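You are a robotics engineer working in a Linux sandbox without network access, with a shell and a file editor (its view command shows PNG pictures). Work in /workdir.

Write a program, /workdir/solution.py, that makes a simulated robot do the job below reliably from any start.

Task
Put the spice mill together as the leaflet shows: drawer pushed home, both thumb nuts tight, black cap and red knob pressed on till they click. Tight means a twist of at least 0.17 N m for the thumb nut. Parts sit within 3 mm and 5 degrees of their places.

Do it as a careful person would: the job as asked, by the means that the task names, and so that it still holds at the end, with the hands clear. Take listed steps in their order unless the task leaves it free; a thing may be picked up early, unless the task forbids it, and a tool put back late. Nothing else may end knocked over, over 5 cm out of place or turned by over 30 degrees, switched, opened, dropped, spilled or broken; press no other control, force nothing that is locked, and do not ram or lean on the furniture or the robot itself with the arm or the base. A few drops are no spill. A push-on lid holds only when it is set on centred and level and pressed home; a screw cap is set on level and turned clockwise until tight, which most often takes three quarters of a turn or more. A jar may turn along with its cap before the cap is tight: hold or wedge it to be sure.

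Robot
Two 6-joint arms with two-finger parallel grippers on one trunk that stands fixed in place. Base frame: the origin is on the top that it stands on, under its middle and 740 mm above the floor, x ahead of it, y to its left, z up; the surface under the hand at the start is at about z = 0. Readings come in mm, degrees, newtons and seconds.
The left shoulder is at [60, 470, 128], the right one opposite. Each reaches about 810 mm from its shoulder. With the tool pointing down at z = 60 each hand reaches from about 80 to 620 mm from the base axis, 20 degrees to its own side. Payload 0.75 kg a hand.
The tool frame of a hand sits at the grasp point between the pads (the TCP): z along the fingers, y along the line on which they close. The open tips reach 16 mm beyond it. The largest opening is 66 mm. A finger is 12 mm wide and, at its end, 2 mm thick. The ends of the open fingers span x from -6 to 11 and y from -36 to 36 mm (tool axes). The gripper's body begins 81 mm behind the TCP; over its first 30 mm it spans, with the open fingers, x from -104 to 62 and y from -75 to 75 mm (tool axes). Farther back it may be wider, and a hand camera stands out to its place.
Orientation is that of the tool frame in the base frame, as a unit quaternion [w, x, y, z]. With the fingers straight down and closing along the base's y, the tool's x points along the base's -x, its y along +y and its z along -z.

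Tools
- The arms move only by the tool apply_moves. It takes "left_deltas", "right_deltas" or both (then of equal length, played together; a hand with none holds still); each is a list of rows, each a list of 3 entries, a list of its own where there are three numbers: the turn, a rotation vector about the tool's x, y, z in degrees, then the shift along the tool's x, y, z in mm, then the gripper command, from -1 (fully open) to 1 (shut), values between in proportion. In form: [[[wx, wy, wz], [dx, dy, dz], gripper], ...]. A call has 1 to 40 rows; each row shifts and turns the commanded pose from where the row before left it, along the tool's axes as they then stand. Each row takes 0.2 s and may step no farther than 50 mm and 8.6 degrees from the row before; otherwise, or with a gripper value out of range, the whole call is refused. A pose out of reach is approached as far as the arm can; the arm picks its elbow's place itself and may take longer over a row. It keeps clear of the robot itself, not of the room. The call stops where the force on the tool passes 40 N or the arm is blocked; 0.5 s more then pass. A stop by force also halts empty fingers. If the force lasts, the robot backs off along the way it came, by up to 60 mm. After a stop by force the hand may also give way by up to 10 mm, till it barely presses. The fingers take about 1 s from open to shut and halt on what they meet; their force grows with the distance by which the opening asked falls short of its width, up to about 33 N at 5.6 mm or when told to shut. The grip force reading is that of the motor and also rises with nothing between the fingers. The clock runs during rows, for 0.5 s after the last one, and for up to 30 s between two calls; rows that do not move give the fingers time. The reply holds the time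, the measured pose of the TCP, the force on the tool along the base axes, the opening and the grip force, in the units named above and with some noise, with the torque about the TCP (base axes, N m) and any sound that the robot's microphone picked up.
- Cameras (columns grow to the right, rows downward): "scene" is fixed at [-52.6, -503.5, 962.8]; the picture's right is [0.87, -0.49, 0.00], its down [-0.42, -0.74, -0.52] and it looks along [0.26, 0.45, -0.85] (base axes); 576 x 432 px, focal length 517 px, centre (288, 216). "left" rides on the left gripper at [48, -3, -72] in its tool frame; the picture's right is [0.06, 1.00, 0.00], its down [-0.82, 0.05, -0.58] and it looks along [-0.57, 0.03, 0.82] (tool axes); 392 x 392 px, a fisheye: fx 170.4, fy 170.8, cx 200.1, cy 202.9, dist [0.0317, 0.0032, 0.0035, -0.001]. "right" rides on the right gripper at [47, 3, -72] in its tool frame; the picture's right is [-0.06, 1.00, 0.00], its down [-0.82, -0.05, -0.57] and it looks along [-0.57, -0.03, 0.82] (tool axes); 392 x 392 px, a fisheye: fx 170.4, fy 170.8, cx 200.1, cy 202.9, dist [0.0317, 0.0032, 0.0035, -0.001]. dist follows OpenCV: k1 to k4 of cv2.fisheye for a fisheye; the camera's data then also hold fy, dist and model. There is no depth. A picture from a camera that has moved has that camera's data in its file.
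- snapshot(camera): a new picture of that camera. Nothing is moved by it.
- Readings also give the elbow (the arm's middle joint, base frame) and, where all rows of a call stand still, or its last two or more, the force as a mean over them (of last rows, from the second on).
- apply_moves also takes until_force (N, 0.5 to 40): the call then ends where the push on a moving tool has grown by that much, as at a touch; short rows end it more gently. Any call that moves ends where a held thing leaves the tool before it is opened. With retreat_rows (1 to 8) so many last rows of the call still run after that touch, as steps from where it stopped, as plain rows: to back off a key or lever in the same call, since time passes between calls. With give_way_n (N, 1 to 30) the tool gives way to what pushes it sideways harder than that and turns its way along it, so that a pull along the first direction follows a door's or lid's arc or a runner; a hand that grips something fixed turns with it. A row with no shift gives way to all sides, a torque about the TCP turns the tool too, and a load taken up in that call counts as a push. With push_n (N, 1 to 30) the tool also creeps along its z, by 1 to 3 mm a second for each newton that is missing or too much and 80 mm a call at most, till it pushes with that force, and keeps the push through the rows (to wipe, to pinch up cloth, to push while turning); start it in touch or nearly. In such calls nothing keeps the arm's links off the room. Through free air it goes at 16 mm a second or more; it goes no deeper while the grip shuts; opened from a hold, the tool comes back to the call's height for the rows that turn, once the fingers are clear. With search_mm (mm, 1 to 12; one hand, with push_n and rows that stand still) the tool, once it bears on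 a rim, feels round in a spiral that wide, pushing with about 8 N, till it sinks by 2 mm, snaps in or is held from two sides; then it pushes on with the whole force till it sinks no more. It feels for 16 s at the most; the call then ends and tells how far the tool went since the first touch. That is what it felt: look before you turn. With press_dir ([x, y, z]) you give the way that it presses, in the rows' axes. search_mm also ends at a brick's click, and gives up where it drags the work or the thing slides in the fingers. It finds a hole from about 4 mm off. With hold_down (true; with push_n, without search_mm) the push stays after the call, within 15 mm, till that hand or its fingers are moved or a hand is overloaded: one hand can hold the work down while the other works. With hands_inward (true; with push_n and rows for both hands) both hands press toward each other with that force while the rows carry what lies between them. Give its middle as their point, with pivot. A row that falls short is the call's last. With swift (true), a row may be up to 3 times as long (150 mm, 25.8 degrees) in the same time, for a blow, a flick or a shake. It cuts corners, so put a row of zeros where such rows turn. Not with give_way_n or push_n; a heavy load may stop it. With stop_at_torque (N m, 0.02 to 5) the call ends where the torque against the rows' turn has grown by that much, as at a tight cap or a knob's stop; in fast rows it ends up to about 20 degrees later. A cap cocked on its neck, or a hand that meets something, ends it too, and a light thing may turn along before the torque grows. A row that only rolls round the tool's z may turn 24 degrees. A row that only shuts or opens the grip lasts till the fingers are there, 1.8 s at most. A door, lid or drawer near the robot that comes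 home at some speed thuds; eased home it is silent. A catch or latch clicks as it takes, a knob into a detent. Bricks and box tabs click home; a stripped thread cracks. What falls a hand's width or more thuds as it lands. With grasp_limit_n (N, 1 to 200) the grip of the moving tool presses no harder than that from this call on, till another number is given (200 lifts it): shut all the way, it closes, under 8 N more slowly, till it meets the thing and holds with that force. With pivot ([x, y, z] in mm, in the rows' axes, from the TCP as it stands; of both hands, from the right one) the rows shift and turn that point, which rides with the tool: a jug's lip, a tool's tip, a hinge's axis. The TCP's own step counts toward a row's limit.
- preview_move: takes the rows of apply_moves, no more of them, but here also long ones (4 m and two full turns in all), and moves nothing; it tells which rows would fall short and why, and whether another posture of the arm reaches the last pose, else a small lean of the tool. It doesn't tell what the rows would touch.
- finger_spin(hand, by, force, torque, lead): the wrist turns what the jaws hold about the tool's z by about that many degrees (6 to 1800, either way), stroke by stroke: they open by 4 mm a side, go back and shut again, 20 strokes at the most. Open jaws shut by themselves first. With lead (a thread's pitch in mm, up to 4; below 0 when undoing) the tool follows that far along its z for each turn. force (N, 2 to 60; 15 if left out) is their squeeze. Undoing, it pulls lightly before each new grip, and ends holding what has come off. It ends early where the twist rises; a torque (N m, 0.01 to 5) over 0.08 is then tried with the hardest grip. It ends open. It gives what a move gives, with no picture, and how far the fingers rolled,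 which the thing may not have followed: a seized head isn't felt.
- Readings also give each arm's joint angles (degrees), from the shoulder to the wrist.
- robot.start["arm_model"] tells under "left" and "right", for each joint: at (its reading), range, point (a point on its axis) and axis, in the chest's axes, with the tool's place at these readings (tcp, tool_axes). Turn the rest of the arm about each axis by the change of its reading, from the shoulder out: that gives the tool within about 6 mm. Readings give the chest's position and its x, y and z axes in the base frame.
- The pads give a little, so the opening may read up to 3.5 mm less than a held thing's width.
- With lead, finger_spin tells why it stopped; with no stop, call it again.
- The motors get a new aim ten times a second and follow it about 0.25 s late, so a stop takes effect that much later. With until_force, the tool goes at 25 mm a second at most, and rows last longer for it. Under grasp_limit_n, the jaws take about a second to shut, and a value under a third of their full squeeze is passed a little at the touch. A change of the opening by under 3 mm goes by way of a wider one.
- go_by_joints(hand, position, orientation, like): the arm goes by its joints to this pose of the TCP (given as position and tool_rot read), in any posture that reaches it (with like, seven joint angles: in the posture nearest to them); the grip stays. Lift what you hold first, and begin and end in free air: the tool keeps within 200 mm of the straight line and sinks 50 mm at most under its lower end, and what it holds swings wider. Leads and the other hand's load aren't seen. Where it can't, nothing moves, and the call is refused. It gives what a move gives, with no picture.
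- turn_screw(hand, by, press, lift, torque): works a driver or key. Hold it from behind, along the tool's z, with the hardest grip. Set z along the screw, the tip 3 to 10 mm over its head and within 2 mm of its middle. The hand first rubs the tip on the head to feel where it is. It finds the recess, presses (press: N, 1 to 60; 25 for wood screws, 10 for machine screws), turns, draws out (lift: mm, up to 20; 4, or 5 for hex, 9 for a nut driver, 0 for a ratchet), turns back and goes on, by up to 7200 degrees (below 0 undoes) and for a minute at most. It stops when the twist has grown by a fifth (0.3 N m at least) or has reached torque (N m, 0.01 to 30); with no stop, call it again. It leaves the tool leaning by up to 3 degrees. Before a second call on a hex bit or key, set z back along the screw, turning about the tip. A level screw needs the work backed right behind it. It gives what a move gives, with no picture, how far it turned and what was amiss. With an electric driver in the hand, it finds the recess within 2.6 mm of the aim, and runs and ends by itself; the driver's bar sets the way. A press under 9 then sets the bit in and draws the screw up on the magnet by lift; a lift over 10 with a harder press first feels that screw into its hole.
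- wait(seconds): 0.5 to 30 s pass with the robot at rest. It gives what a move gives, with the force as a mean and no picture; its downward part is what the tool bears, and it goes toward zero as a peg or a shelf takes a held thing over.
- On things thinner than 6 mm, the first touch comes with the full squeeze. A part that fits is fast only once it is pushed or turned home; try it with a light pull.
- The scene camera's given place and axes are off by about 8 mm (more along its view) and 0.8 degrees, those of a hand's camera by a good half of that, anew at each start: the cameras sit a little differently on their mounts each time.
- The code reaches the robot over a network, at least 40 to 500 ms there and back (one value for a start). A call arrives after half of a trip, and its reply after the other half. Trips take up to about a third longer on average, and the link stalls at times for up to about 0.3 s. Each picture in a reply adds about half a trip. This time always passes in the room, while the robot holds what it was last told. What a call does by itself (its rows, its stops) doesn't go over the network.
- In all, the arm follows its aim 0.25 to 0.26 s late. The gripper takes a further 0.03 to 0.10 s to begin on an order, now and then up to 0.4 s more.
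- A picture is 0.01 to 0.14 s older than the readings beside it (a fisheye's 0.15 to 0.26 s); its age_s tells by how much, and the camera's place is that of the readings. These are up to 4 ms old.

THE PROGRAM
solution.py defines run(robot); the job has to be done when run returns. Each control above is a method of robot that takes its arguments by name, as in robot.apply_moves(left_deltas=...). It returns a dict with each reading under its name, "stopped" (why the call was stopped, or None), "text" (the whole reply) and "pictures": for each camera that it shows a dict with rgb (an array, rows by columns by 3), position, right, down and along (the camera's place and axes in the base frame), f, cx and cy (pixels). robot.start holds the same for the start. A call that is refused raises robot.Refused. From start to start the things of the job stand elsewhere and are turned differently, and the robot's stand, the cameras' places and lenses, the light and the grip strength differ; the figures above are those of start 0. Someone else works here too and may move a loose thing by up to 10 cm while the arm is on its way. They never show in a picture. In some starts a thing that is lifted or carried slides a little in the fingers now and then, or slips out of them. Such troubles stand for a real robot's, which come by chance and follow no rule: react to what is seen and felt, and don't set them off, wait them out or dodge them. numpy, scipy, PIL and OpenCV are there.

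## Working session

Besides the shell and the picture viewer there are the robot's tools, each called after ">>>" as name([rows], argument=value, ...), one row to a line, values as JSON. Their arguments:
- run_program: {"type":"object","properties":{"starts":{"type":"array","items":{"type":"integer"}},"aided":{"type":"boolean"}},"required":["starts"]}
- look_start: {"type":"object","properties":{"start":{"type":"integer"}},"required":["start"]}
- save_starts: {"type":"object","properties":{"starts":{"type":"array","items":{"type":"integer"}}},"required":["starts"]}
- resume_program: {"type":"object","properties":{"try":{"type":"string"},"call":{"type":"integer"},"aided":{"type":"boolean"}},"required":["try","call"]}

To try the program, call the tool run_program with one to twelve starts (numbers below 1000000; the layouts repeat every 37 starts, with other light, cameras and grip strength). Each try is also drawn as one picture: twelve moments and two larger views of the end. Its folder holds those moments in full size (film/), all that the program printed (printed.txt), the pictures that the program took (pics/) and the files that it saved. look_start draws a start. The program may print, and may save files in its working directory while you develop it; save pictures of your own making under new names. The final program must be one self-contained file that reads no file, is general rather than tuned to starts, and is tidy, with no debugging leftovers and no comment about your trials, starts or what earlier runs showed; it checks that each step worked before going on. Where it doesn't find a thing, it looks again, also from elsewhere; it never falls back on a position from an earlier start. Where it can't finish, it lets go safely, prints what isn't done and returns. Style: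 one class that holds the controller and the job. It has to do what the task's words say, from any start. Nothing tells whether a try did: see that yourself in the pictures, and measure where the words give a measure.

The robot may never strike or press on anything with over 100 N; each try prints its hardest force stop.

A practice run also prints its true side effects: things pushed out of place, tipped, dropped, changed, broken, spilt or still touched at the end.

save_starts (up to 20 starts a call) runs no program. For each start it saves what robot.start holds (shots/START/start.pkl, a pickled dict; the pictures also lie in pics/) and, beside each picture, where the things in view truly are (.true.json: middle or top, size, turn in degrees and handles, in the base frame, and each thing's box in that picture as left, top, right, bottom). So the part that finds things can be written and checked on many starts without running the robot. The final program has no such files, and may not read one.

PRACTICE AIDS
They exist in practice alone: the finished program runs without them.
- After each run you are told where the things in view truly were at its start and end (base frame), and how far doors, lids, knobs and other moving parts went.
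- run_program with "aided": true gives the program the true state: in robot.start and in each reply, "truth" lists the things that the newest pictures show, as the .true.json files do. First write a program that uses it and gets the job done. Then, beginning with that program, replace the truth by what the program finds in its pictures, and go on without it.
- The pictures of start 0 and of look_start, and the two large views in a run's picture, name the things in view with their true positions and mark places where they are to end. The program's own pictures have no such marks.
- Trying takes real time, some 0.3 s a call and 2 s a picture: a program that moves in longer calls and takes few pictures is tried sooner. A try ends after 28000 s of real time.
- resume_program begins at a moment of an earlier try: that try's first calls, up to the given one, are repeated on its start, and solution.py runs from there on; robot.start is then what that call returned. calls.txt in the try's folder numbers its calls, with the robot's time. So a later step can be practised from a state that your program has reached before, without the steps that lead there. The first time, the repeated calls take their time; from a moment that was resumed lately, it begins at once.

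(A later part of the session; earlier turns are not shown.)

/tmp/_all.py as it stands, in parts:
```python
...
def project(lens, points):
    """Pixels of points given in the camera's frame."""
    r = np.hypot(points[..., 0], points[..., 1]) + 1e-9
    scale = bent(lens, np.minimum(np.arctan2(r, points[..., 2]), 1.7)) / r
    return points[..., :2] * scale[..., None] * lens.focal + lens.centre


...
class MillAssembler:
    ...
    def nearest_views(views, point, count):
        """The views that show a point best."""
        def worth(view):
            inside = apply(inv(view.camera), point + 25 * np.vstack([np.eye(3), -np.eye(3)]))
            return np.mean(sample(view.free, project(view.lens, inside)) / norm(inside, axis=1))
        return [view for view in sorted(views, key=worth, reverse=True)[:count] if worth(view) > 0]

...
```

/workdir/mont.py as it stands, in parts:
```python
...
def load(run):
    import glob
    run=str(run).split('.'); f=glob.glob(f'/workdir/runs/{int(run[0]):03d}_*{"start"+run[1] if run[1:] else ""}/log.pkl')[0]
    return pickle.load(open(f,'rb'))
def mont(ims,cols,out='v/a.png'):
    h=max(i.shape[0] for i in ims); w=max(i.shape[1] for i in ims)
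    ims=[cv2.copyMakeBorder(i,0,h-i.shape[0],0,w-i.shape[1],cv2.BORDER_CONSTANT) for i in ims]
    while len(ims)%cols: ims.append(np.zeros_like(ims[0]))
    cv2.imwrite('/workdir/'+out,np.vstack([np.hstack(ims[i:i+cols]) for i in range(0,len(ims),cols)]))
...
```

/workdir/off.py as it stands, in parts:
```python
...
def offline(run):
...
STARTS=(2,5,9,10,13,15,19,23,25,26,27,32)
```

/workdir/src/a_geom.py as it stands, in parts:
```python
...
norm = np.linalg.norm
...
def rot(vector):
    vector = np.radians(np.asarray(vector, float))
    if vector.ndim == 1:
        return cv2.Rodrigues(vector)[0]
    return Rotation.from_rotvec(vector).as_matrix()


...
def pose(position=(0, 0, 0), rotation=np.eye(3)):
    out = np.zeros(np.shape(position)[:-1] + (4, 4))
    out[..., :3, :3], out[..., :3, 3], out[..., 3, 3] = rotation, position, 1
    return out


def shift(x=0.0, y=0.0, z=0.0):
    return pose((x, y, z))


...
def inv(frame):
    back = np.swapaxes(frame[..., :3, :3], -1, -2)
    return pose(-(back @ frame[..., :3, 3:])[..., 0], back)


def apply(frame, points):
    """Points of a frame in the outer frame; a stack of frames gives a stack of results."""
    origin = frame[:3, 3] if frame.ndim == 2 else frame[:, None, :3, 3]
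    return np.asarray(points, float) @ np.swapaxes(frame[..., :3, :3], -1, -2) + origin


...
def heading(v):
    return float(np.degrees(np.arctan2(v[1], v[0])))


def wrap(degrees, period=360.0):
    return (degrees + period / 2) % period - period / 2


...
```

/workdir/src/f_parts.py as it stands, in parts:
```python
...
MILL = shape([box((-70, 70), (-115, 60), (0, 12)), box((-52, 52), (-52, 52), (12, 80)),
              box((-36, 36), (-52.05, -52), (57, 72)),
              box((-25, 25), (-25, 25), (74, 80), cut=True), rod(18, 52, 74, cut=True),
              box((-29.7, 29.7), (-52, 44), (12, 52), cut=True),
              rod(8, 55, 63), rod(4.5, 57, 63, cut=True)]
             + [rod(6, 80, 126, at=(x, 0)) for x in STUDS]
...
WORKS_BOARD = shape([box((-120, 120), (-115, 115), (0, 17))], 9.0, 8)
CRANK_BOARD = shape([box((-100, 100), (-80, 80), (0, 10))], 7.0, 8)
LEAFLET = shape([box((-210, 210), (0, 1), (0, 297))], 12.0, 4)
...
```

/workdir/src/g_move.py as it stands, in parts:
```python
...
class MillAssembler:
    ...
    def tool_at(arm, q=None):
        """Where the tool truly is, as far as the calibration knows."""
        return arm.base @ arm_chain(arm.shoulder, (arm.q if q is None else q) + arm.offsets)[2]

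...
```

```bash
cd /workdir && cat src/g_move.py src/h_survey.py src/x_log.py src/x5.py off.py c2.py
```

```text
# ---------------------------------------------------------------- the controller

FRICTION = np.array([0.15, 0.6, 0.36, 0.17, 0.2, 0.08])
GROUND_STEP = 3.0
GROUND = np.stack(np.meshgrid(np.arange(40, 620, GROUND_STEP), np.arange(-560, 620, GROUND_STEP),
                              [0.0], indexing='ij'), -1)[:, :, 0]
PARK = (290, 480, 270, 0, 0)
SURVEY = ((310, 430, 210, 0, 0), (440, 420, 200, 0, 0), (430, 260, 200, -15, 5),
          (310, 250, 200, -20, 0), (190, 270, 200, -70, 0), (210, 80, 210, -75, 10),
          (400, 110, 200, 0, 10), (340, 130, 210, -45, 30))


class Trouble(Exception):
    """A step did not work out; its message says why."""


class MillAssembler:
    """Drives both arms, keeps track of the things on the table and builds the mill."""

    def __init__(self, robot):
        self.robot = robot
        self.arms = [self.new_arm('left', 1), self.new_arm('right', -1)]
        self.fixtures = {'unsurveyed': Record(form=UNSURVEYED, place=pose())}
        self.parts = []
        self.views = []
        self.random = np.random.default_rng(0)

    def new_arm(self, name, side):
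        start = self.robot.start
        arm = Record(name=name, side=side, shoulder=np.array([60.0, 470.0 * side, 128.0]),
                     offsets=np.zeros(6), base=pose(), grip=-1.0, holding=None)
        self.read(arm, start)
        arm.aim = arm.q + self.sag(arm, arm.q)
        picture = start['pictures'][name]
        axes = Rotation.from_matrix(np.array([picture[k] for k in ('right', 'down', 'along')]).T)
        arm.mount = (inv(arm_chain(arm.shoulder, arm.q)[2])
                     @ pose(picture['position'], axes.as_matrix()))
        return arm

    # ------------------------------------------------------------ readings and kinematics

    @staticmethod
    def read(arm, reply):
        w, x, y, z = reply[arm.name + '_tool_rot']
        tool = pose(reply[arm.name + '_position'], Rotation.from_quat([x, y, z, w]).as_matrix())
        q = solve_arm(arm.shoulder, tool)
        if q is None:
            mirror = -arm.side
            q = (np.delete(reply[arm.name + '_joint angles'], 2) * (mirror, 1, 1, mirror, 1, mirror))
        arm.q, arm.width = q, reply[arm.name + '_width']
        arm.force = np.array(reply[arm.name + '_wrist_force'])

    @staticmethod
    def sag(arm, q):
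        """How far the joints' aims lie from the joints when they bear the arm's weight."""
        elbow, wrist, tool = arm_chain(np.zeros(3), q)
        elbow, wrist, tip = (np.hypot(p[..., 0], p[..., 1]) for p in (elbow, wrist, tool[..., 3]))
        weight = 0.6 * wrist + 0.4 * tip
        return np.stack([0 * tip, -0.0021 * weight, -0.0013 * (weight - elbow), 0 * tip,
                         -0.002 * (tip - wrist), 0 * tip], -1)

    @staticmethod
    def tool_at(arm, q=None):
        """Where the tool truly is, as far as the calibration knows."""
        return arm.base @ arm_chain(arm.shoulder, (arm.q if q is None else q) + arm.offsets)[2]

    @staticmethod
    def joints_for(arm, tool, spare=0.0):
        """Joint readings that put the tool there, or None; spare keeps off the limits."""
        q = solve_arm(arm.shoulder, inv(arm.base) @ tool)
        if q is None:
            return None
        q = q - arm.offsets
        return q if np.all((q > JOINT_LOW + spare) & (q < JOINT_HIGH - spare)) else None

    # ------------------------------------------------------------ keeping clear

    def obstacles(self, arm, but=()):
        things = list(self.fixtures.values()) + self.parts
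        found = [(thing.form, thing.place) for thing in things
                 if thing.place is not None and not any(thing is other for other in but)]
        return found + [(POLE, pose()), (ARM_BASE, shift(*arm.shoulder[:2]))]

    def clearance(self, arm, q, width, but=(), load=None):
        """For each row of joints, the least gap between the arm with its load and the room."""
        elbow, wrist, tool = arm_chain(arm.shoulder, q + arm.offsets)
        balls = hand_balls(width)
        if load is not None:
            balls = np.vstack([balls, np.c_[load, np.zeros(len(load))]])
        forearm = np.stack([wrist + (elbow - wrist) * k for k in (0.2, 0.4, 0.6)], 1)
        centres = apply(arm.base, np.concatenate([apply(tool, balls[:, :3]), forearm], 1))
        radii = np.r_[balls[:, 3], 40, 40, 40]
        gaps = np.minimum(centres[..., 2] - radii, 40)
        for form, place in self.obstacles(arm, but):
            near = norm(centres - apply(place, form.middle), axis=-1) - radii < form.reach + 40
            if near.any():
                gap = -depth_in_shape(form, apply(inv(place), centres[near]))
                gaps[near] = np.minimum(gaps[near], gap - radii[np.nonzero(near)[1]])
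        return gaps.min(1)

    def route(self, arm, goal):
        """Joint waypoints to the goal that keep well clear of everything, or None."""
        part = arm.holding
        load = None if part is None else apply(part.held, part.form.points[::4])
        for level in (0, 100, 140, 180, 220, 260, 300):
            for pull in (0.0, 0.3, 0.7):
                vias = [self.raised(arm, q, level, pull) for q in (arm.q, goal)]
                if any(via is None for via in vias):
                    continue
                path = self.in_steps([arm.q] + vias + [goal], 2.0)
                gaps = self.clearance(arm, path, arm.width, [part], load)
                tips = self.tool_at(arm, path)[:, :3, 3]
                need = np.minimum(*[gaps[end] - 1.5 + 0.2 * norm(tips - tips[end], axis=1)
                                    for end in (0, -1)])
                if np.all(gaps >= np.minimum(need, 20)):
                    return vias + [goal]
        return None

    def raised(self, arm, q, level, pull):
        """The posture with the tool at this height at least, and drawn toward middle reach."""
        tool = self.tool_at(arm, q)
        out = (tool[:3, 3] - arm.shoulder) * (1, 1, 0)
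        tool[:3, 3] += pull * (380 * unit(out) - out) + max(0, level - tool[2, 3]) * Z
        return self.joints_for(arm, tool) if level else q

    @staticmethod
    def in_steps(way, most):
        legs = [np.linspace(a, b, 2 + int(np.abs(b - a).max() / most))[1:]
                for a, b in zip(way, way[1:])]
        return np.vstack([way[0]] + legs)

    # ------------------------------------------------------------ moving

    def send(self, arm, steps, **options):
        """Plays steps of the commanded pose; says why the robot stopped, if it did."""
        rows = [[rotvec(step).tolist(), step[:3, 3].tolist(), arm.grip] for step in steps]
        for first in range(0, len(rows), 40):
            reply = self.robot.apply_moves(**{arm.name + '_deltas': rows[first:first + 40]},
                                           **options)
            self.read(arm, reply)
            if reply['stopped']:
                break
        return reply

    def follow(self, arm, way, stride=44.0, free=True, **options):
        """Takes the joints through these waypoints, aiming ahead of their friction."""
        path = self.in_steps([arm.q] + list(way), 1.0)
        sags = self.sag(arm, path)
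        lag, aims = arm.aim - arm.q - sags[0], [arm.aim]
        for q, move, sag in zip(path[1:], np.diff(path, axis=0), sags[1:]):
            taken_up = np.sign(move) * np.maximum(FRICTION, np.sign(move) * lag)
            lag = lag + (taken_up - lag) * np.minimum(1, np.abs(move) / 0.08)
            aims.append(q + sag + lag)
        aims = self.in_steps(aims, 0.5)
        poses = arm_chain(arm.shoulder, aims)[2]
        steps = inv(poses[:-1]) @ poses[1:]
        cost = np.cumsum(np.r_[0, np.maximum(norm(steps[:, :3, 3], axis=1) / stride,
                                             norm(rotvec(steps), axis=1) / 8.0) + 1e-9])
        marks = np.linspace(0, cost[-1], int(np.ceil(cost[-1])) + 1)
        poses = arm_chain(arm.shoulder, np.array([np.interp(marks, cost, a) for a in aims.T]).T)[2]
        corner = arm.q if norm(path[-1] - path[0]) < 12 else path[max(0, len(path) - 8)]
        reply = self.send(arm, inv(poses[:-1]) @ poses[1:], **options)
        arm.aim = aims[-1]
        if reply['stopped']:
            self.forget_aim(arm)
        elif free:
            rest, moved = arm.q + self.sag(arm, arm.q), arm.q - corner
            slid = np.abs(moved) > 0.25
            middle, band = np.sign(moved) * slid * FRICTION, np.where(slid, 0.25, FRICTION + 0.3)
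            arm.aim = rest + np.clip(arm.aim - rest, middle - band, middle + band)
        return reply

    def forget_aim(self, arm):
        """After the robot has moved its command by itself, it is taken to lie at the arm."""
        arm.aim = arm.q + self.sag(arm, arm.q)

    def travel(self, arm, tool):
        goal = self.joints_for(arm, tool)
        way = None if goal is None else self.route(arm, goal)
        if way is None:
            raise Trouble('no clear way for the %s hand' % arm.name)
        if self.follow(arm, way)['stopped']:
            raise Trouble('the %s hand met something on its way' % arm.name)

    def stand(self, arm, x, y, z, yaw, lean):
        """Goes to a pose that is given for the left hand, mirrored for the right one."""
        self.travel(arm, pose((x, y * arm.side, z), hand_rotation(yaw * arm.side, lean)))

    def set_opening(self, arm, width):
        arm.grip = float(np.clip(1 - width / 33, -1, 1))
        return self.send(arm, [pose()])

    def look(self, arm):
        """A view from the hand's camera, with the fingers masked."""
        view = prepare(self.robot.snapshot(camera=arm.name)['pictures'][arm.name])
        view.arm, view.q, view.width, view.sightings = arm, arm.q, arm.width, {}
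        view.camera = self.tool_at(arm) @ arm.mount
        mask_fingers(view, arm.mount, arm.width)
        return view

    # ------------------------------------------------------------ surveying the table

    def tones(self, views, points, sharpness=10):
        """Lightness, redness and yellowness at points of the table, against its own grey."""
        total, weights = 0.0, 1e-9
        for view in views:
            inside = apply(inv(view.camera), points).astype(np.float32)
            pixels = project(view.lens, inside)
            weight = sample(view.free, pixels) * (200 / norm(inside, axis=-1)) ** sharpness
            total = total + sample(view.rgb, pixels) / view.arm.grey * weight[..., None]
            weights = weights + weight
        r, g, b = np.moveaxis(total / weights[..., None], -1, 0) + 0.03
        tone = np.stack([(r + g + b) / 3, (r - g) / (r + g), (g - b) / (g + b)], -1)
        return np.where(weights[..., None] > 1e-6, tone, (1, 0, 0))

    @staticmethod
    def table_grey(views):
        colours = []
        for view in views:
            inside = apply(inv(view.camera), GROUND[::3, ::3].reshape(-1, 3))
            pixels = project(view.lens, inside)
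            near = (sample(view.free, pixels) > 0.9) & (norm(inside, axis=1) < 380)
            colours.append(sample(view.rgb, pixels[near]))
        colours = np.vstack(colours)
        plain = np.ptp(colours, axis=1) < 0.3 * colours.max(1) - 0.02
        return np.median(colours[plain], axis=0)

    @staticmethod
    def best_rectangle(mask, form, yaws):
        """Where the shape's footprint best covers a mask of the ground grid."""
        span = np.arange(-60, 61) * GROUND_STEP
        window = np.stack(np.meshgrid(span, span, [form.middle[2]], indexing='ij'), -1)[:, :, 0]
        found = []
        for yaw in yaws:
            gap = np.maximum(*np.moveaxis(np.abs(window @ rot(Z * yaw))[..., :2]
                                          - (form.high - form.low)[:2] / 2, -1, 0))
            kernel = (gap < 0) / (gap < 0).sum() - ((gap > 0) & (gap < 25)) / (gap < 25).sum() * 2
            score = cv2.filter2D(mask.astype(np.float32), -1, kernel, borderType=cv2.BORDER_CONSTANT)
            at = np.unravel_index(score.argmax(), score.shape)
            found.append((score[at], pose(GROUND[at], rot(Z * yaw)) @ shift(*-form.middle[:2])))
        return max(found, key=lambda entry: entry[0])

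    def covers(self, camera, but=()):
        """The tall things that may hide others, in a camera's frame."""
        things = [self.fixtures.get('mill')] + [part for part in self.parts if part.seated]
        return [(thing.form, inv(camera) @ thing.place) for thing in things
                if thing is not None and not any(thing is other for other in but)]

    def support(self, views, form, places, blur, covered=False):
        """How well the pictures' edges bear out each of a stack of like places."""
        total, count = 0.0, 12.0
        for view in views:
            covers = self.covers(view.camera) if covered else ()
            score, seen = outline_scores(view, form, inv(view.camera) @ places, blur, covers)
            total, count = total + score, count + 0.5 * (seen + seen.max())
        return total / count

    def home_in(self, views, form, place, spread, blur, tries=500):
        """Random search round a place, narrowing; spread is for shifts and turns."""
        for scale in (1.0, 0.55, 0.3):
            steps = self.random.normal(size=(tries, 6)) * spread * scale
            steps[0] = 0
            middle, turns = apply(place, form.middle), rot(steps[:, 3:])
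            places = pose(middle + steps[:, :3] - turns @ middle, turns) @ place
            scores = self.support(views, form, places, round(max(0.7, blur * scale), 1))
            place = places[scores.argmax()]
        return place, scores.max()

    @staticmethod
    def nearest_views(views, point, count):
        """The views that show a point best."""
        def worth(view):
            inside = apply(inv(view.camera), point + 25 * np.vstack([np.eye(3), -np.eye(3)]))
            return np.mean(sample(view.free, project(view.lens, inside)) / norm(inside, axis=1))
        return [view for view in sorted(views, key=worth, reverse=True)[:count] if worth(view) > 0]

    def sight(self, view, thing, slack):
        """Measures where a fixture lies in one view, for the calibration."""
        view.sightings.pop(thing.name, None)
        place, form = thing.place, thing.form
        if len(visible_edges(view, form, inv(view.camera) @ place)[0]) < 50:
            return
        if slack > 3:
            place, _ = self.home_in([view], form, place, slack * np.array([1, 1, .6, .12, .12, .2]),
                                    1.5 + slack / 6, 900)
        place = inv(view.camera) @ place
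        found = fit_edges([(view, form, self.covers(view.camera, [thing]))],
                          lambda x: [nudge(place, x, form.middle)], (8, 8, 8, 3, 3, 3))
        if found.score > 0.22 and found.counts[0] >= 50:
            view.sightings[thing.name] = (nudge(place, found.x, form.middle), found.information)

    def calibrate(self):
        """Fits the arms' joint offsets and seats, and the fixtures' places, to all sightings."""
        names = list(self.fixtures)
        starts = [self.fixtures[name].place for name in names]
        seen = [(view, names.index(name), *sighting)
                for view in self.views for name, sighting in view.sightings.items()]
        middles = np.array([self.fixtures[names[k]].form.middle for _, k, _, _ in seen])[:, None]
        measured = np.array([place for _, _, place, _ in seen])
        weights = []
        for (view, _, _, information), middle in zip(seen, apply(measured, middles)[:, 0]):
            lever = middle - apply(inv(view.arm.mount), -WRIST_TO_TCP * Z)
            play = np.vstack([np.radians(np.cross(np.eye(3), lever)).T, np.eye(3)]) * 0.4
            spread = 2 * np.linalg.inv(information) + play @ play.T + np.diag([.3] * 3 + [.01] * 3)
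            weights.append(np.linalg.cholesky(np.linalg.inv(spread)).T)
        sigma = np.r_[np.tile((1, 1, 1, 2.2, 2.2, 2.2, 3, 3, 2, 0.3, 0.3), 2),
                      np.tile((200, 200, 50), len(names))]

        def misfit(x):
            for arm, values in zip(self.arms, x[:22].reshape(2, 11)):
                arm.offsets = values[:6]
                arm.base = shift(*values[6:9]) @ turn((*values[9:], 0), arm.shoulder)
            for name, start, (dx, dy, yaw) in zip(names, starts, x[22:].reshape(-1, 3)):
                self.fixtures[name].place = nudge(start, (dx, dy, 0, 0, 0, yaw))
            for arm in self.arms:
                views = [view for view in self.views if view.arm is arm]
                for view, tool in zip(views, self.tool_at(arm, np.array([v.q for v in views]))):
                    view.camera = tool @ arm.mount
            model = (inv(np.array([view.camera for view, *_ in seen]))
                     @ np.array([self.fixtures[names[k]].place for _, k, _, _ in seen]))
            errors = np.c_[(apply(model, middles) - apply(measured, middles))[:, 0],
                           rotvec(model @ inv(measured))]
            errors = (np.array(weights) @ errors[..., None])[..., 0]
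            errors *= (1 + (errors ** 2).sum(1, keepdims=True) / 10) ** -0.4
            return np.r_[errors.ravel(), x / sigma]

        guess = np.zeros(len(sigma))
        guess[:22] = np.concatenate([
            np.r_[arm.offsets, apply(arm.base, arm.shoulder) - arm.shoulder, rotvec(arm.base)[:2]]
            for arm in self.arms])
        errors = misfit(least_squares(misfit, guess, x_scale=sigma, max_nfev=25, ftol=1e-4).x)
        return np.sqrt((errors[:6 * len(seen)].reshape(-1, 6) ** 2).sum(1))

    def find_fixtures(self):
        """Finds the boards, the mill and the leaflet in the survey, and calibrates on them."""
        light, red, yellow = np.moveaxis(self.tones(self.views, GROUND + 12 * Z), -1, 0)
        wood = (yellow > 0.1) & (light > 0.7)
        self.fixtures = {}
        for name, form, side in (('works board', WORKS_BOARD, 1), ('crank board', CRANK_BOARD, -1)):
            _, place = self.best_rectangle(wood & (GROUND[..., 1] * side > 40), form,
                                           range(-135, -44, 3))
            self.add_fixture(name, form, place, 12)
        self.calibrate()
        dark = (light < 0.7) & (np.abs(GROUND[..., 1]) < 280)
        _, place = self.best_rectangle(dark, MILL, range(0, 180, 10))
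        centre = apply(place, MILL.middle * (1, 1, 0))
        self.add_fixture('mill', MILL, self.scan(
            MILL, [pose(centre, rot(Z * yaw)) @ shift(*-MILL.middle[:2]) for yaw in range(0, 360, 8)],
            28, 4), 8)
        self.calibrate()
        stances = [pose((x, y, 0), rot(Z * yaw) @ rot(-X * LEAFLET_LEAN))
                   for x in (400, 460, 520) for y in range(-90, 211, 60) for yaw in (-93, -90, -87, -84)]
        self.add_fixture('leaflet', LEAFLET, self.scan(LEAFLET, stances, 30, 4), 0)
        for view in self.views:
            for thing in self.fixtures.values():
                self.sight(view, thing, 4)
        return self.calibrate()

    def add_fixture(self, name, form, place, slack):
        self.fixtures[name] = thing = Record(name=name, form=form, place=place)
        for view in self.nearest_views(self.views, apply(place, form.middle), 7 * (slack > 0)):
            self.sight(view, thing, slack)

    def scan(self, form, places, reach, step):
        """The best of these places, each slid about on the table."""
        span = np.arange(-reach, reach + 1, step)
        slides = pose(np.stack(np.meshgrid(span, span, [0]), -1).reshape(-1, 3))
        slides = slides[np.argsort(norm(slides[:, :3, 3], axis=1))]
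        views = self.nearest_views(self.views, np.mean([apply(p, form.middle * (1, 1, 0))
                                                        for p in places], axis=0), 5)
        found = []
        for place in places:
            scores = self.support(views, form, slides @ place, 2.0)
            found.append((scores.max(), slides[scores.argmax()] @ place))
        found = [self.home_in(views, form, place, np.array([3, 3, 0, 0, 0, 3]), 2.0, 200)[::-1]
                 for _, place in sorted(found, key=lambda entry: -entry[0])[:5]]
        return max(found, key=lambda entry: entry[0])[1]


import time,pickle
class Logger:
    def __init__(s,robot):
        s.r=robot; s.start=robot.start; s.Refused=robot.Refused; s.calls=[]; s.log=[]; s.last=robot.start; s.tag=''; s.notes=[]; s.truth=robot.start.get('truth')
    def __getattr__(s,name):
        def call(**kw):
            t=time.time(); r=getattr(s.r,name)(**kw)
            lean={k:v for k,v in r.items() if k not in('pictures','truth')}
            s.calls.append((name,kw,lean,time.time()-t,s.tag))
            if name=='snapshot':
                s.log.append(dict(cam=kw['camera'],tag=s.tag,pic=r['pictures'][kw['camera']],truth=r.get('truth'),read={k:v for k,v in s.last.items() if k not in('pictures','truth')},call=len(s.calls)))
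                s.truth=r.get('truth')
            elif 't' in r: s.last=r
            return r
        return call
    def save(s): pickle.dump(dict(log=s.log,calls=s.calls,start=dict(s.start),notes=s.notes),open('log.pkl','wb'))


def run(robot):
    lg=Logger(robot); t0=time.time(); m=MillAssembler(lg)
    try:
        for arm in m.arms: m.stand(arm,*PARK)
        for arm in m.arms:
            lg.tag='fing'; m.set_opening(arm,20); m.look(arm); m.set_opening(arm,66); lg.tag='survey'
            for p in SURVEY:
                m.stand(arm,*p); m.look(arm)
                T=pose((p[0],p[1]*arm.side,p[2]),hand_rotation(p[3]*arm.side,p[4])); lg.notes.append((arm.name,arm.q,m.joints_for(arm,T),arm.aim))
            m.stand(arm,*PARK)
        lg.tag='scene'; lg.snapshot(camera='scene')
    finally: lg.notes.append((t0,time.time())); lg.save()
"""offline replay helpers"""
import glob,pickle,sys,time,json
from mont import mont,load
src=''.join(open(f).read() for f in sorted(glob.glob('/workdir/src/[a-w]_*.py')))
open('/tmp/_all.py','w').write(src); exec(compile(src,'/tmp/_all.py','exec'))
np.set_printoptions(precision=2,suppress=True,linewidth=200)
class Replay:
    def __init__(s,d): s.start=d['start']; s.d=d
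    def snapshot(s,camera): return {'pictures':{camera:s.l['pic']}}
def view_of(m,l):
    arm=m.arms[l['cam']=='right']; m.read(arm,l['read']); m.robot.l=l; v=m.look(arm); v.l=l; v.tag=l['tag']; return v
def offline(run):
    d=load(run); m=MillAssembler(Replay(d)); m.d=d
    for arm in m.arms:
        vs=[]
        for p,w in [(d['start']['pictures'][arm.name],d['start'][arm.name+'_width'])]+[(l['pic'],l['read'][arm.name+'_width']) for l in d['log'] if l['cam']==arm.name and l['tag']=='fing']:
            v=prepare(p); v.width=w; vs.append(v)
        arm.mount,sc=find_mount(vs,arm.mount)
    m.views=[view_of(m,l) for l in d['log'] if l['tag']=='survey']
    T={}
    for t in d['start']['truth']+[t for l in d['log'] if l['tag']=='survey' for t in l['truth'] or []]: T[t['name'],round(t['centre'][0]/30) if t['name']=='thumb nut' else 0,round(t['centre'][1]/30) if t['name']=='thumb nut' else 0]=t
    m.truth=list(T.values()); return m
def true_place(m,name):
    t=[t for t in m.truth if t['name']==name][0]; P=pose([*t['centre'][:2],0],rot(Z*t['yaw']))
    return P@shift(0,27.5) if 'body' in name else P
def draw(view,shapes,sc=4,crop=None,pad=8,size=None):
    pts=[project(view.lens,apply(pl,visible_edges(view,f,pl,[(a,b) for a,b in shapes if b is not pl])[0])) for f,pl in shapes]
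    if crop is None:
        a=np.vstack(pts) if sum(map(len,pts)) else np.array([[0,0],[391,391.]]); lo=np.maximum(a.min(0)-pad,0).astype(int); hi=np.minimum(a.max(0)+pad,view.rgb.shape[1::-1]).astype(int); crop=(*lo,*hi)
    if size: sc=size/max(crop[2]-crop[0],crop[3]-crop[1])
    im=(view.rgb[crop[1]:crop[3],crop[0]:crop[2],::-1]**.8*255).astype(np.uint8); im=cv2.resize(im,None,fx=sc,fy=sc,interpolation=cv2.INTER_CUBIC)
    for k,p in enumerate(pts):
        for u in (p-crop[:2]+0.5)*sc-0.5: cv2.circle(im,(int(u[0]*16),int(u[1]*16)),12,[(0,255,0),(255,255,0),(255,0,255),(0,255,255)][k%4],-1,cv2.LINE_AA,4)
    return im
STARTS=(2,5,9,10,13,15,19,23,25,26,27,32)
from off import *
NAMES={'mill':'spice mill body','works board':'mill works board','crank board':'mill crank board','leaflet':'spice mill leaflet'}
for s in (map(int,sys.argv[1:]) if sys.argv[1:] else STARTS):
    m=offline(f'9.{s}'); t=time.time()
    for arm in m.arms: arm.grey=m.table_grey([v for v in m.views if v.arm is arm])
    e=m.find_fixtures(); o=''
    for n,f in m.fixtures.items():
        D=inv(true_place(m,NAMES[n]))@f.place; o+=f' {n[:5]} {D[:2,3].round(0)} {heading(D[:3,0]):.1f} n{sum(n in v.sightings for v in m.views)}'
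    print(s,'%.0fs'%(time.time()-t),'res',np.percentile(e,[50,90]),o); print('   ',m.arms[0].offsets,m.arms[1].offsets)
    pickle.dump(([(a.offsets,a.base,a.grey,a.mount) for a in m.arms],{n:f.place for n,f in m.fixtures.items()}),open(f'/tmp/cal{s}.pkl','wb'))
mont([draw(v,[(f.form,inv(v.camera)@f.place) for f in m.fixtures.values()],sc=1.5,crop=(0,0,392,300)) for v in m.views[1:16:2]+m.views[6:7]],3)
```

```bash
cd /workdir && time python3 c2.py 2>&1 | tail -30; ls; ls runs 2>/dev/null | head; cat mont.py z.py
```

```text
2 6s res [2.04 3.08]  works [-2.  3.] 0.3 n9 crank [1. 8.] -0.0 n10 mill [ 5. -4.] 0.8 n15 leafl [  2. -88.] 0.9 n9
    [ 1.14  0.13 -0.43 -2.6  -0.67 -1.96] [ 0.47  0.51 -1.28 -1.38 -1.41 -0.77]
5 5s res [1.71 2.88]  works [0. 7.] -0.2 n8 crank [5. 8.] -0.1 n10 mill [ 0. -7.] -0.2 n9 leafl [  2. -86.] 0.1 n6
    [ 0.1   0.29 -0.43 -0.6  -1.63  1.85] [ 1.36  0.15 -0.94 -4.06 -1.71  4.04]
9 5s res [1.83 2.91]  works [ 2. -3.] -0.6 n9 crank [ 5. -7.] -0.5 n11 mill [ 3. -2.] -0.1 n15 leafl [  8. -97.] -0.2 n3
    [-0.13  0.39 -0.25 -0.98  0.32  0.21] [ 0.4   0.63 -0.83 -2.14  3.64 -1.07]
10 6s res [1.55 3.12]  works [-1.  3.] 0.0 n10 crank [2. 0.] -0.8 n10 mill [-2.  1.] -0.9 n14 leafl [  1. -93.] 0.2 n7
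    [-1.14  0.25 -0.38  2.41 -1.09  1.3 ] [-0.18 -0.06 -0.54  0.48  0.72 -3.29]
13 6s res [2.2  3.23]  works [-3. -2.] 0.2 n9 crank [ 2. -0.] -0.4 n9 mill [1. 1.] -0.5 n14 leafl [  1. -96.] -0.2 n7
    [-0.39  0.29 -0.56  1.55  0.93  0.5 ] [ 1.94  0.86 -1.34 -4.72  0.08 -2.76]
15 6s res [2.03 2.95]  works [-4.  3.] 0.1 n13 crank [-2.  5.] 0.1 n10 mill [3. 5.] 0.4 n14 leafl [ -4. -90.] -0.2 n6
    [-0.19  0.37 -0.81  1.32 -0.3   1.77] [-1.71  0.   -0.51  6.4  -0.99  1.18]
19 6s res [1.41 2.75]  works [-0.  2.] 0.2 n8 crank [2. 1.] -0.5 n10 mill [0. 2.] 0.5 n13 leafl [  1. -94.] -0.2 n7
    [-0.37  0.08 -0.3   1.17  0.01 -1.12] [ 0.66  0.48 -0.47 -2.3   0.05 -1.21]
23 6s res [1.48 2.79]  works [-1.  3.] 0.1 n10 crank [3. 5.] 0.8 n8 mill [-3.  6.] 0.1 n15 leafl [  0. -90.] 0.6 n8
    [ 0.06  0.18 -0.23  0.19 -0.86  0.14] [ 0.29  0.16 -0.41 -0.44 -1.35  0.49]
25 6s res [1.75 2.94]  works [-3. -3.] -0.5 n10 crank [-0. -2.] 0.1 n10 mill [-1. -3.] -0.1 n10 leafl [ -1. -96.] 0.7 n8
    [-0.47  0.46 -0.45  1.63  0.87  1.  ] [-0.82  0.18 -0.56  3.43  1.04  2.47]
26 6s res [1.61 2.89]  works [ 1. -0.] -0.3 n9 crank [ 4. -2.] 0.2 n11 mill [-1. -0.] -0.6 n13 leafl [  2. -94.] -0.1 n6
    [ 0.78 -0.42 -0.05 -3.34 -0.25  0.68] [-0.69 -0.15 -0.5   2.23  1.07 -1.55]
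27 6s res [1.85 3.3 ]  works [-2.  2.] -0.1 n8 crank [1. 0.] -0.3 n10 mill [-0.  2.] -0.2 n13 leafl [  1. -93.] -0.3 n8
    [-1.91  0.7  -0.6   5.36 -0.51  1.8 ] [-0.85 -0.01 -0.42  1.78  1.22 -0.69]
32 6s res [1.64 2.56]  works [-4. -3.] 0.4 n8 crank [-2.  2.] 0.3 n10 mill [ 0. -3.] 0.3 n15 leafl [ -4. -96.] -0.5 n5
    [-0.2  -0.11  0.03  2.22  0.83  0.41] [ 0.13  0.36 -0.96  0.99  0.24 -2.6 ]
__pycache__
c1.py
c2.py
cov.py
dev.py
e1.pkl
e1.py
e2.py
f1.py
f2.py
fake.py
fr.py
h1.py
h2.py
h3.py
m1.pkl
m1.py
mk.sh
mont.py
off.py
p1.py
pics
runs
shots
solution.py
src
start0
tab.py
v
z.py
003_start4
004_start0
005_start0
006_start1
007_start14
007_start28
008_start0
008_start1
008_start2
008_start3
import sys,pickle,cv2,numpy as np
def load(run):
    import glob
    run=str(run).split('.'); f=glob.glob(f'/workdir/runs/{int(run[0]):03d}_*{"start"+run[1] if run[1:] else ""}/log.pkl')[0]
    return pickle.load(open(f,'rb'))
def mont(ims,cols,out='v/a.png'):
    h=max(i.shape[0] for i in ims); w=max(i.shape[1] for i in ims)
    ims=[cv2.copyMakeBorder(i,0,h-i.shape[0],0,w-i.shape[1],cv2.BORDER_CONSTANT) for i in ims]
    while len(ims)%cols: ims.append(np.zeros_like(ims[0]))
    cv2.imwrite('/workdir/'+out,np.vstack([np.hstack(ims[i:i+cols]) for i in range(0,len(ims),cols)]))
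if __name__=='__main__':
    d=load(sys.argv[1]); idx=eval(sys.argv[2]); sc=float(sys.argv[3]); cols=int(sys.argv[4])
    crop=eval(sys.argv[5]) if len(sys.argv)>5 else None
    ims=[]
    for i in idx:
        im=d['log'][i]['pic']['rgb'][:,:,::-1]
        if crop: im=im[crop[1]:crop[3],crop[0]:crop[2]]
        im=cv2.resize(im,None,fx=sc,fy=sc,interpolation=cv2.INTER_CUBIC)
        cv2.putText(im,f"{i} {d['log'][i]['tag']}",(3,14),0,0.5,(0,255,255),1); ims.append(im)
    mont(ims,cols)
import sys
from mont import *
# z.py cols size run:idx:x:y:half ...
ims=[];C={}
for a in sys.argv[3:]:
    r,i,x,y,h=a.split(':'); x,y,h=int(x),int(y),int(h)
    d=C.setdefault(r,None) or load(r); C[r]=d
    im=cv2.copyMakeBorder(d['log'][int(i)]['pic']['rgb'][:,:,::-1],200,200,200,200,0)[y+200-h:y+200+h,x+200-h:x+200+h]
    im=(255*(im/255.)**0.7).astype(np.uint8)
    im=cv2.resize(im,(int(sys.argv[2]),)*2,interpolation=cv2.INTER_CUBIC); cv2.putText(im,a,(3,14),0,.5,(0,255,255)); ims.append(im)
mont(ims,int(sys.argv[1]))
real	1m26.889s
user	1m25.589s
sys	0m2.150s
```

View /workdir/start0/pics/000_scene.png

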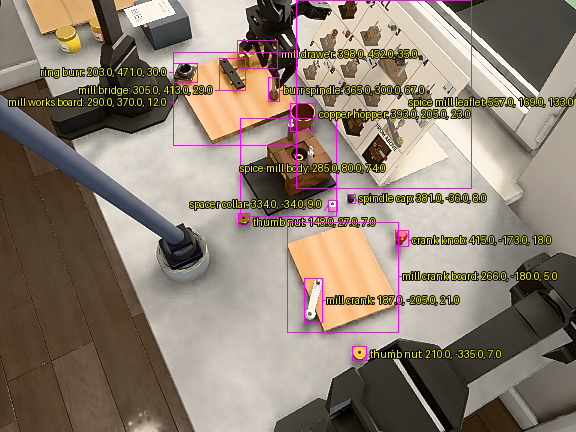

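```bash
cd /workdir && cat tab.py; ls shots/5 shots/5/pics; python3 - <<'E'
import json,glob
for s in (5,):
    T={}
    for f in glob.glob(f'shots/{s}/**/*scene*.true.json',recursive=True):
        d=json.load(open(f))
        for t in (d if isinstance(d,list) else d.get('things',d)): print(t)
E
```

```text
import json,pickle,collections
import numpy as np
rows=collections.defaultdict(list)
for s in range(40):
    T={}
    for c in ['scene','left','right']:
        d=json.load(open(f'shots/{s}/pics/000_{c}.true.json'))
        for t in d['things']:
            T[(t['name'],tuple(t['centre']))]=t
    for k,t in T.items():
        rows[t['name']].append((s,t['centre'],t['yaw'],t['tilt'],t['size']))
for n,r in rows.items():
    print(n,len(r), set(tuple(x[4]) for x in r))
    print('  '+' '.join(f"{s}:({c[0]:.0f},{c[1]:.0f},{c[2]:.0f};{y:.0f}{'' if not t else ' T%d'%t})" for s,c,y,t,_ in r))
for s in range(0,40,3):
    d=pickle.load(open(f'shots/{s}/start.pkl','rb'))
    print(s,d['left_position'],d['right_position'],d['chest position'],d['pictures']['scene']['position'],d['pictures']['scene']['f'],d['pictures']['left']['f'],d['pictures']['right']['f'],d['arm_model']['left']['point'][0])
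shots/5:
pics
start.pkl

shots/5/pics:
000_left.json
000_left.png
000_left.true.json
000_right.json
000_right.png
000_right.true.json
000_scene.json
000_scene.png
000_scene.true.json
{'name': 'spice mill body', 'centre': [200.0, 102.0, 74.0], 'size': [140.0, 175.0, 148.0], 'yaw': 81.0, 'tilt': 0, 'foot_top_z': [0.0, 148.0], 'box': [286, 229, 410, 339]}
{'name': 'mill drawer', 'centre': [202.0, 270.0, 35.0], 'size': [59.0, 111.0, 36.0], 'yaw': -76.0, 'tilt': 0, 'foot_top_z': [17.0, 53.0], 'box': [248, 295, 304, 347]}
{'name': 'ring burr', 'centre': [208.0, 445.0, 30.0], 'size': [48.0, 48.0, 26.0], 'yaw': -117.0, 'tilt': 0, 'foot_top_z': [17.0, 43.0], 'box': [153, 350, 175, 380]}
{'name': 'burr spindle', 'centre': [384.0, 286.0, 67.0], 'size': [26.0, 26.0, 121.0], 'yaw': -90.0, 'tilt': 0, 'foot_top_z': [6.0, 127.0], 'box': [191, 237, 200, 297]}
{'name': 'copper hopper', 'centre': [431.0, 494.0, 30.0], 'size': [58.0, 58.0, 46.0], 'yaw': -15.0, 'tilt': 24, 'foot_top_z': [-6.0, 66.0], 'box': [47, 294, 92, 338]}
{'name': 'mill bridge', 'centre': [325.0, 399.0, 29.0], 'size': [108.0, 22.0, 8.0], 'yaw': -90.0, 'tilt': 0, 'foot_top_z': [25.0, 33.0], 'box': [123, 308, 183, 339]}
{'name': 'spacer collar', 'centre': [355.0, -207.0, 19.0], 'size': [18.0, 18.0, 18.0], 'yaw': 140.0, 'tilt': 0, 'foot_top_z': [10.0, 28.0], 'box': [384, 230, 392, 240]}
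{'name': 'mill crank', 'centre': [296.0, -104.0, 11.0], 'size': [90.0, 21.0, 21.0], 'yaw': -21.0, 'tilt': 0, 'foot_top_z': [0.0, 21.0], 'box': [367, 246, 393, 270]}
{'name': 'thumb nut', 'centre': [398.0, -334.0, 7.0], 'size': [25.0, 25.0, 14.0], 'yaw': -22.0, 'tilt': 0, 'foot_top_z': [0.0, 14.0], 'box': [401, 219, 412, 225]}
{'name': 'thumb nut', 'centre': [420.0, -279.0, 12.0], 'size': [25.0, 25.0, 14.0], 'yaw': 101.0, 'tilt': 90, 'foot_top_z': [-5.0, 28.0], 'box': [381, 219, 389, 229]}
{'name': 'spindle cap', 'centre': [178.0, -229.0, 8.0], 'size': [16.0, 16.0, 16.0], 'yaw': 110.0, 'tilt': 0, 'foot_top_z': [0.0, 16.0], 'box': [457, 255, 466, 264]}
{'name': 'crank knob', 'centre': [186.0, -344.0, 18.0], 'size': [25.0, 24.0, 36.0], 'yaw': 149.0, 'tilt': 0, 'foot_top_z': [0.0, 36.0], 'box': [482, 232, 494, 250]}
{'name': 'mill crank board', 'centre': [320.0, -229.0, 5.0], 'size': [200.0, 160.0, 10.0], 'yaw': -83.0, 'tilt': 0, 'foot_top_z': [0.0, 10.0], 'box': [352, 222, 459, 266]}
{'name': 'spice mill leaflet', 'centre': [548.0, 88.0, 133.0], 'size': [420.0, 193.0, 265.0], 'yaw': -89.0, 'tilt': 0, 'foot_top_z': [0.0, 265.0], 'box': [123, 117, 330, 292]}
{'name': 'mill works board', 'centre': [310.0, 356.0, 12.0], 'size': [240.0, 230.0, 24.0], 'yaw': -90.0, 'tilt': 0, 'foot_top_z': [0.0, 25.0], 'box': [86, 287, 273, 396]}
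```

```bash
cd /workdir && cat > lay.py <<'E'
from off import *
def layout(s):
    T={}
    for c in ['scene','left','right']:
        for t in json.load(open(f'/workdir/shots/{s}/pics/000_{c}.true.json'))['things']: T[(t['name'],tuple(t['centre']))]=t
    return list(T.values())
if __name__=='__main__':
  for s in range(37):
    L=layout(s); t=[t for t in L if 'body' in t['name']][0]; P=pose([*t['centre'][:2],0],rot(Z*t['yaw']))@shift(0,27.5)
    o=f"{s:2d} ({P[0,3]:.0f},{P[1,3]:.0f}) y{t['yaw']:.0f}"
    for sd in (1,-1):
        v=P[:3,3]-(60,470*sd,0); d=apply(P,(0,-85,0))-(60,470*sd,0); o+=f" | {norm(v):.0f} dir{wrap(heading(v)-t['yaw']):.0f} porch{norm(d):.0f}"
    print(o,len(L))
E
python3 lay.py
```

```text
 0 (312,80) y-90 | 465 dir33 porch424 | 605 dir155 porch575 15
 1 (259,78) y94 | 439 dir-157 porch479 | 583 dir-24 porch622 15
 2 (340,40) y43 | 513 dir-100 porch597 | 582 dir18 porch561 15
 3 (322,11) y151 | 528 dir149 porch490 | 548 dir-90 porch633 15
 4 (367,-71) y-166 | 622 dir106 porch540 | 503 dir-142 porch560 15
 5 (173,106) y81 | 381 dir-154 porch425 | 587 dir-2 porch596 15
 6 (273,37) y-10 | 482 dir-54 porch553 | 550 dir77 porch467 15
 7 (242,-25) y49 | 527 dir-119 porch603 | 481 dir19 porch461 15
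 8 (351,9) y-100 | 545 dir42 porch492 | 561 dir159 porch536 15
 9 (424,43) y-87 | 561 dir38 porch514 | 630 dir142 porch581 15
10 (331,-9) y179 | 551 dir120 porch479 | 534 dir-119 porch610 15
11 (375,19) y-65 | 550 dir10 porch542 | 581 dir122 porch511 15
12 (283,119) y87 | 415 dir-145 porch470 | 630 dir-18 porch661 15
13 (272,-36) y144 | 549 dir149 porch510 | 483 dir-80 porch567 15
14 (354,-46) y-106 | 594 dir46 porch536 | 517 dir161 porch496 15
15 (312,17) y-12 | 518 dir-49 porch585 | 548 dir75 porch467 16
16 (259,79) y-96 | 439 dir33 porch399 | 584 dir166 porch570 15
17 (234,39) y-14 | 465 dir-54 porch536 | 538 dir85 porch453 15
18 (375,143) y-94 | 454 dir48 porch395 | 689 dir157 porch661 16
19 (322,62) y-91 | 486 dir34 porch444 | 593 dir155 porch562 15
20 (419,135) y-101 | 491 dir58 porch422 | 703 dir160 porch679 15
21 (291,-81) y-101 | 598 dir34 porch555 | 452 dir160 porch431 15
22 (320,59) y-73 | 486 dir15 porch471 | 590 dir137 porch535 15
23 (390,14) y-108 | 563 dir54 porch497 | 585 dir164 porch567 15
24 (345,21) y156 | 532 dir146 porch490 | 568 dir-96 porch652 15
25 (234,-20) y-102 | 520 dir32 porch481 | 483 dir171 porch477 15
26 (359,87) y95 | 486 dir-147 porch537 | 632 dir-33 porch682 15
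27 (253,73) y-55 | 441 dir-9 porch463 | 576 dir125 porch509 15
28 (256,44) y-90 | 469 dir25 porch440 | 550 dir159 porch526 15
29 (282,60) y-11 | 466 dir-51 porch535 | 575 dir78 porch492 15
30 (352,72) y-58 | 494 dir4 porch495 | 615 dir120 porch543 15
31 (307,32) y162 | 503 dir137 porch450 | 559 dir-98 porch643 15
32 (359,-18) y177 | 572 dir124 porch505 | 541 dir-120 porch616 16
33 (327,43) y144 | 504 dir158 porch478 | 578 dir-81 porch662 15
34 (348,47) y-105 | 512 dir49 porch451 | 591 dir166 porch577 15
35 (286,31) y-160 | 494 dir97 porch410 | 550 dir-134 porch614 15
36 (247,8) y150 | 498 dir142 porch451 | 514 dir-81 porch598 15
```

```bash
cd /workdir && cat >> off.py <<'E'
FIX={'mill':MILL,'works board':WORKS_BOARD,'crank board':CRANK_BOARD,'leaflet':LEAFLET}
def calibrated(s):
    m=offline(f'9.{s}'); arms,fx=pickle.load(open(f'/tmp/cal{s}.pkl','rb'))
    for a,(o,b,g,mt) in zip(m.arms,arms): a.offsets,a.base,a.grey,a.mount=o,b,g,mt
    m.fixtures={n:Record(name=n,form=FIX[n],place=p) for n,p in fx.items()}
    for v in m.views: v.camera=m.tool_at(v.arm,v.q)@v.arm.mount
    return m
KINDS=['mill drawer','ring burr','burr spindle','copper hopper','mill bridge','thumb nut','spacer collar','mill crank','crank knob','spindle cap']
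E
cat > d1.py <<'E'
from off import *
ims=[]
for s in STARTS:
    m=calibrated(s); row=[]
    for k in KINDS:
        ts=[t for t in m.truth if t['name']==k]
        if k=='thumb nut': ts=ts[:2]
        else: ts=ts[:1]
        if not ts: row.append(np.zeros((110,110,3),np.uint8)); print(s,k,'missing')
        for t in ts:
            c=np.array(t['centre']); v=m.nearest_views(m.views,c,1)[0]; p=apply(inv(v.camera),c); u=project(v.lens,p); h=int(max(t['size'])*0.75*170/norm(p))+6
            im=cv2.getRectSubPix((v.rgb[...,::-1]*255).astype(np.uint8),(2*h,2*h),tuple(u)); row.append(cv2.resize(im,(110,110),interpolation=cv2.INTER_CUBIC))
    cv2.putText(row[0],str(s),(2,14),0,.5,(0,255,0)); ims+=row
mont(ims,11)
E
python3 d1.py
```

```text
(no output)
```

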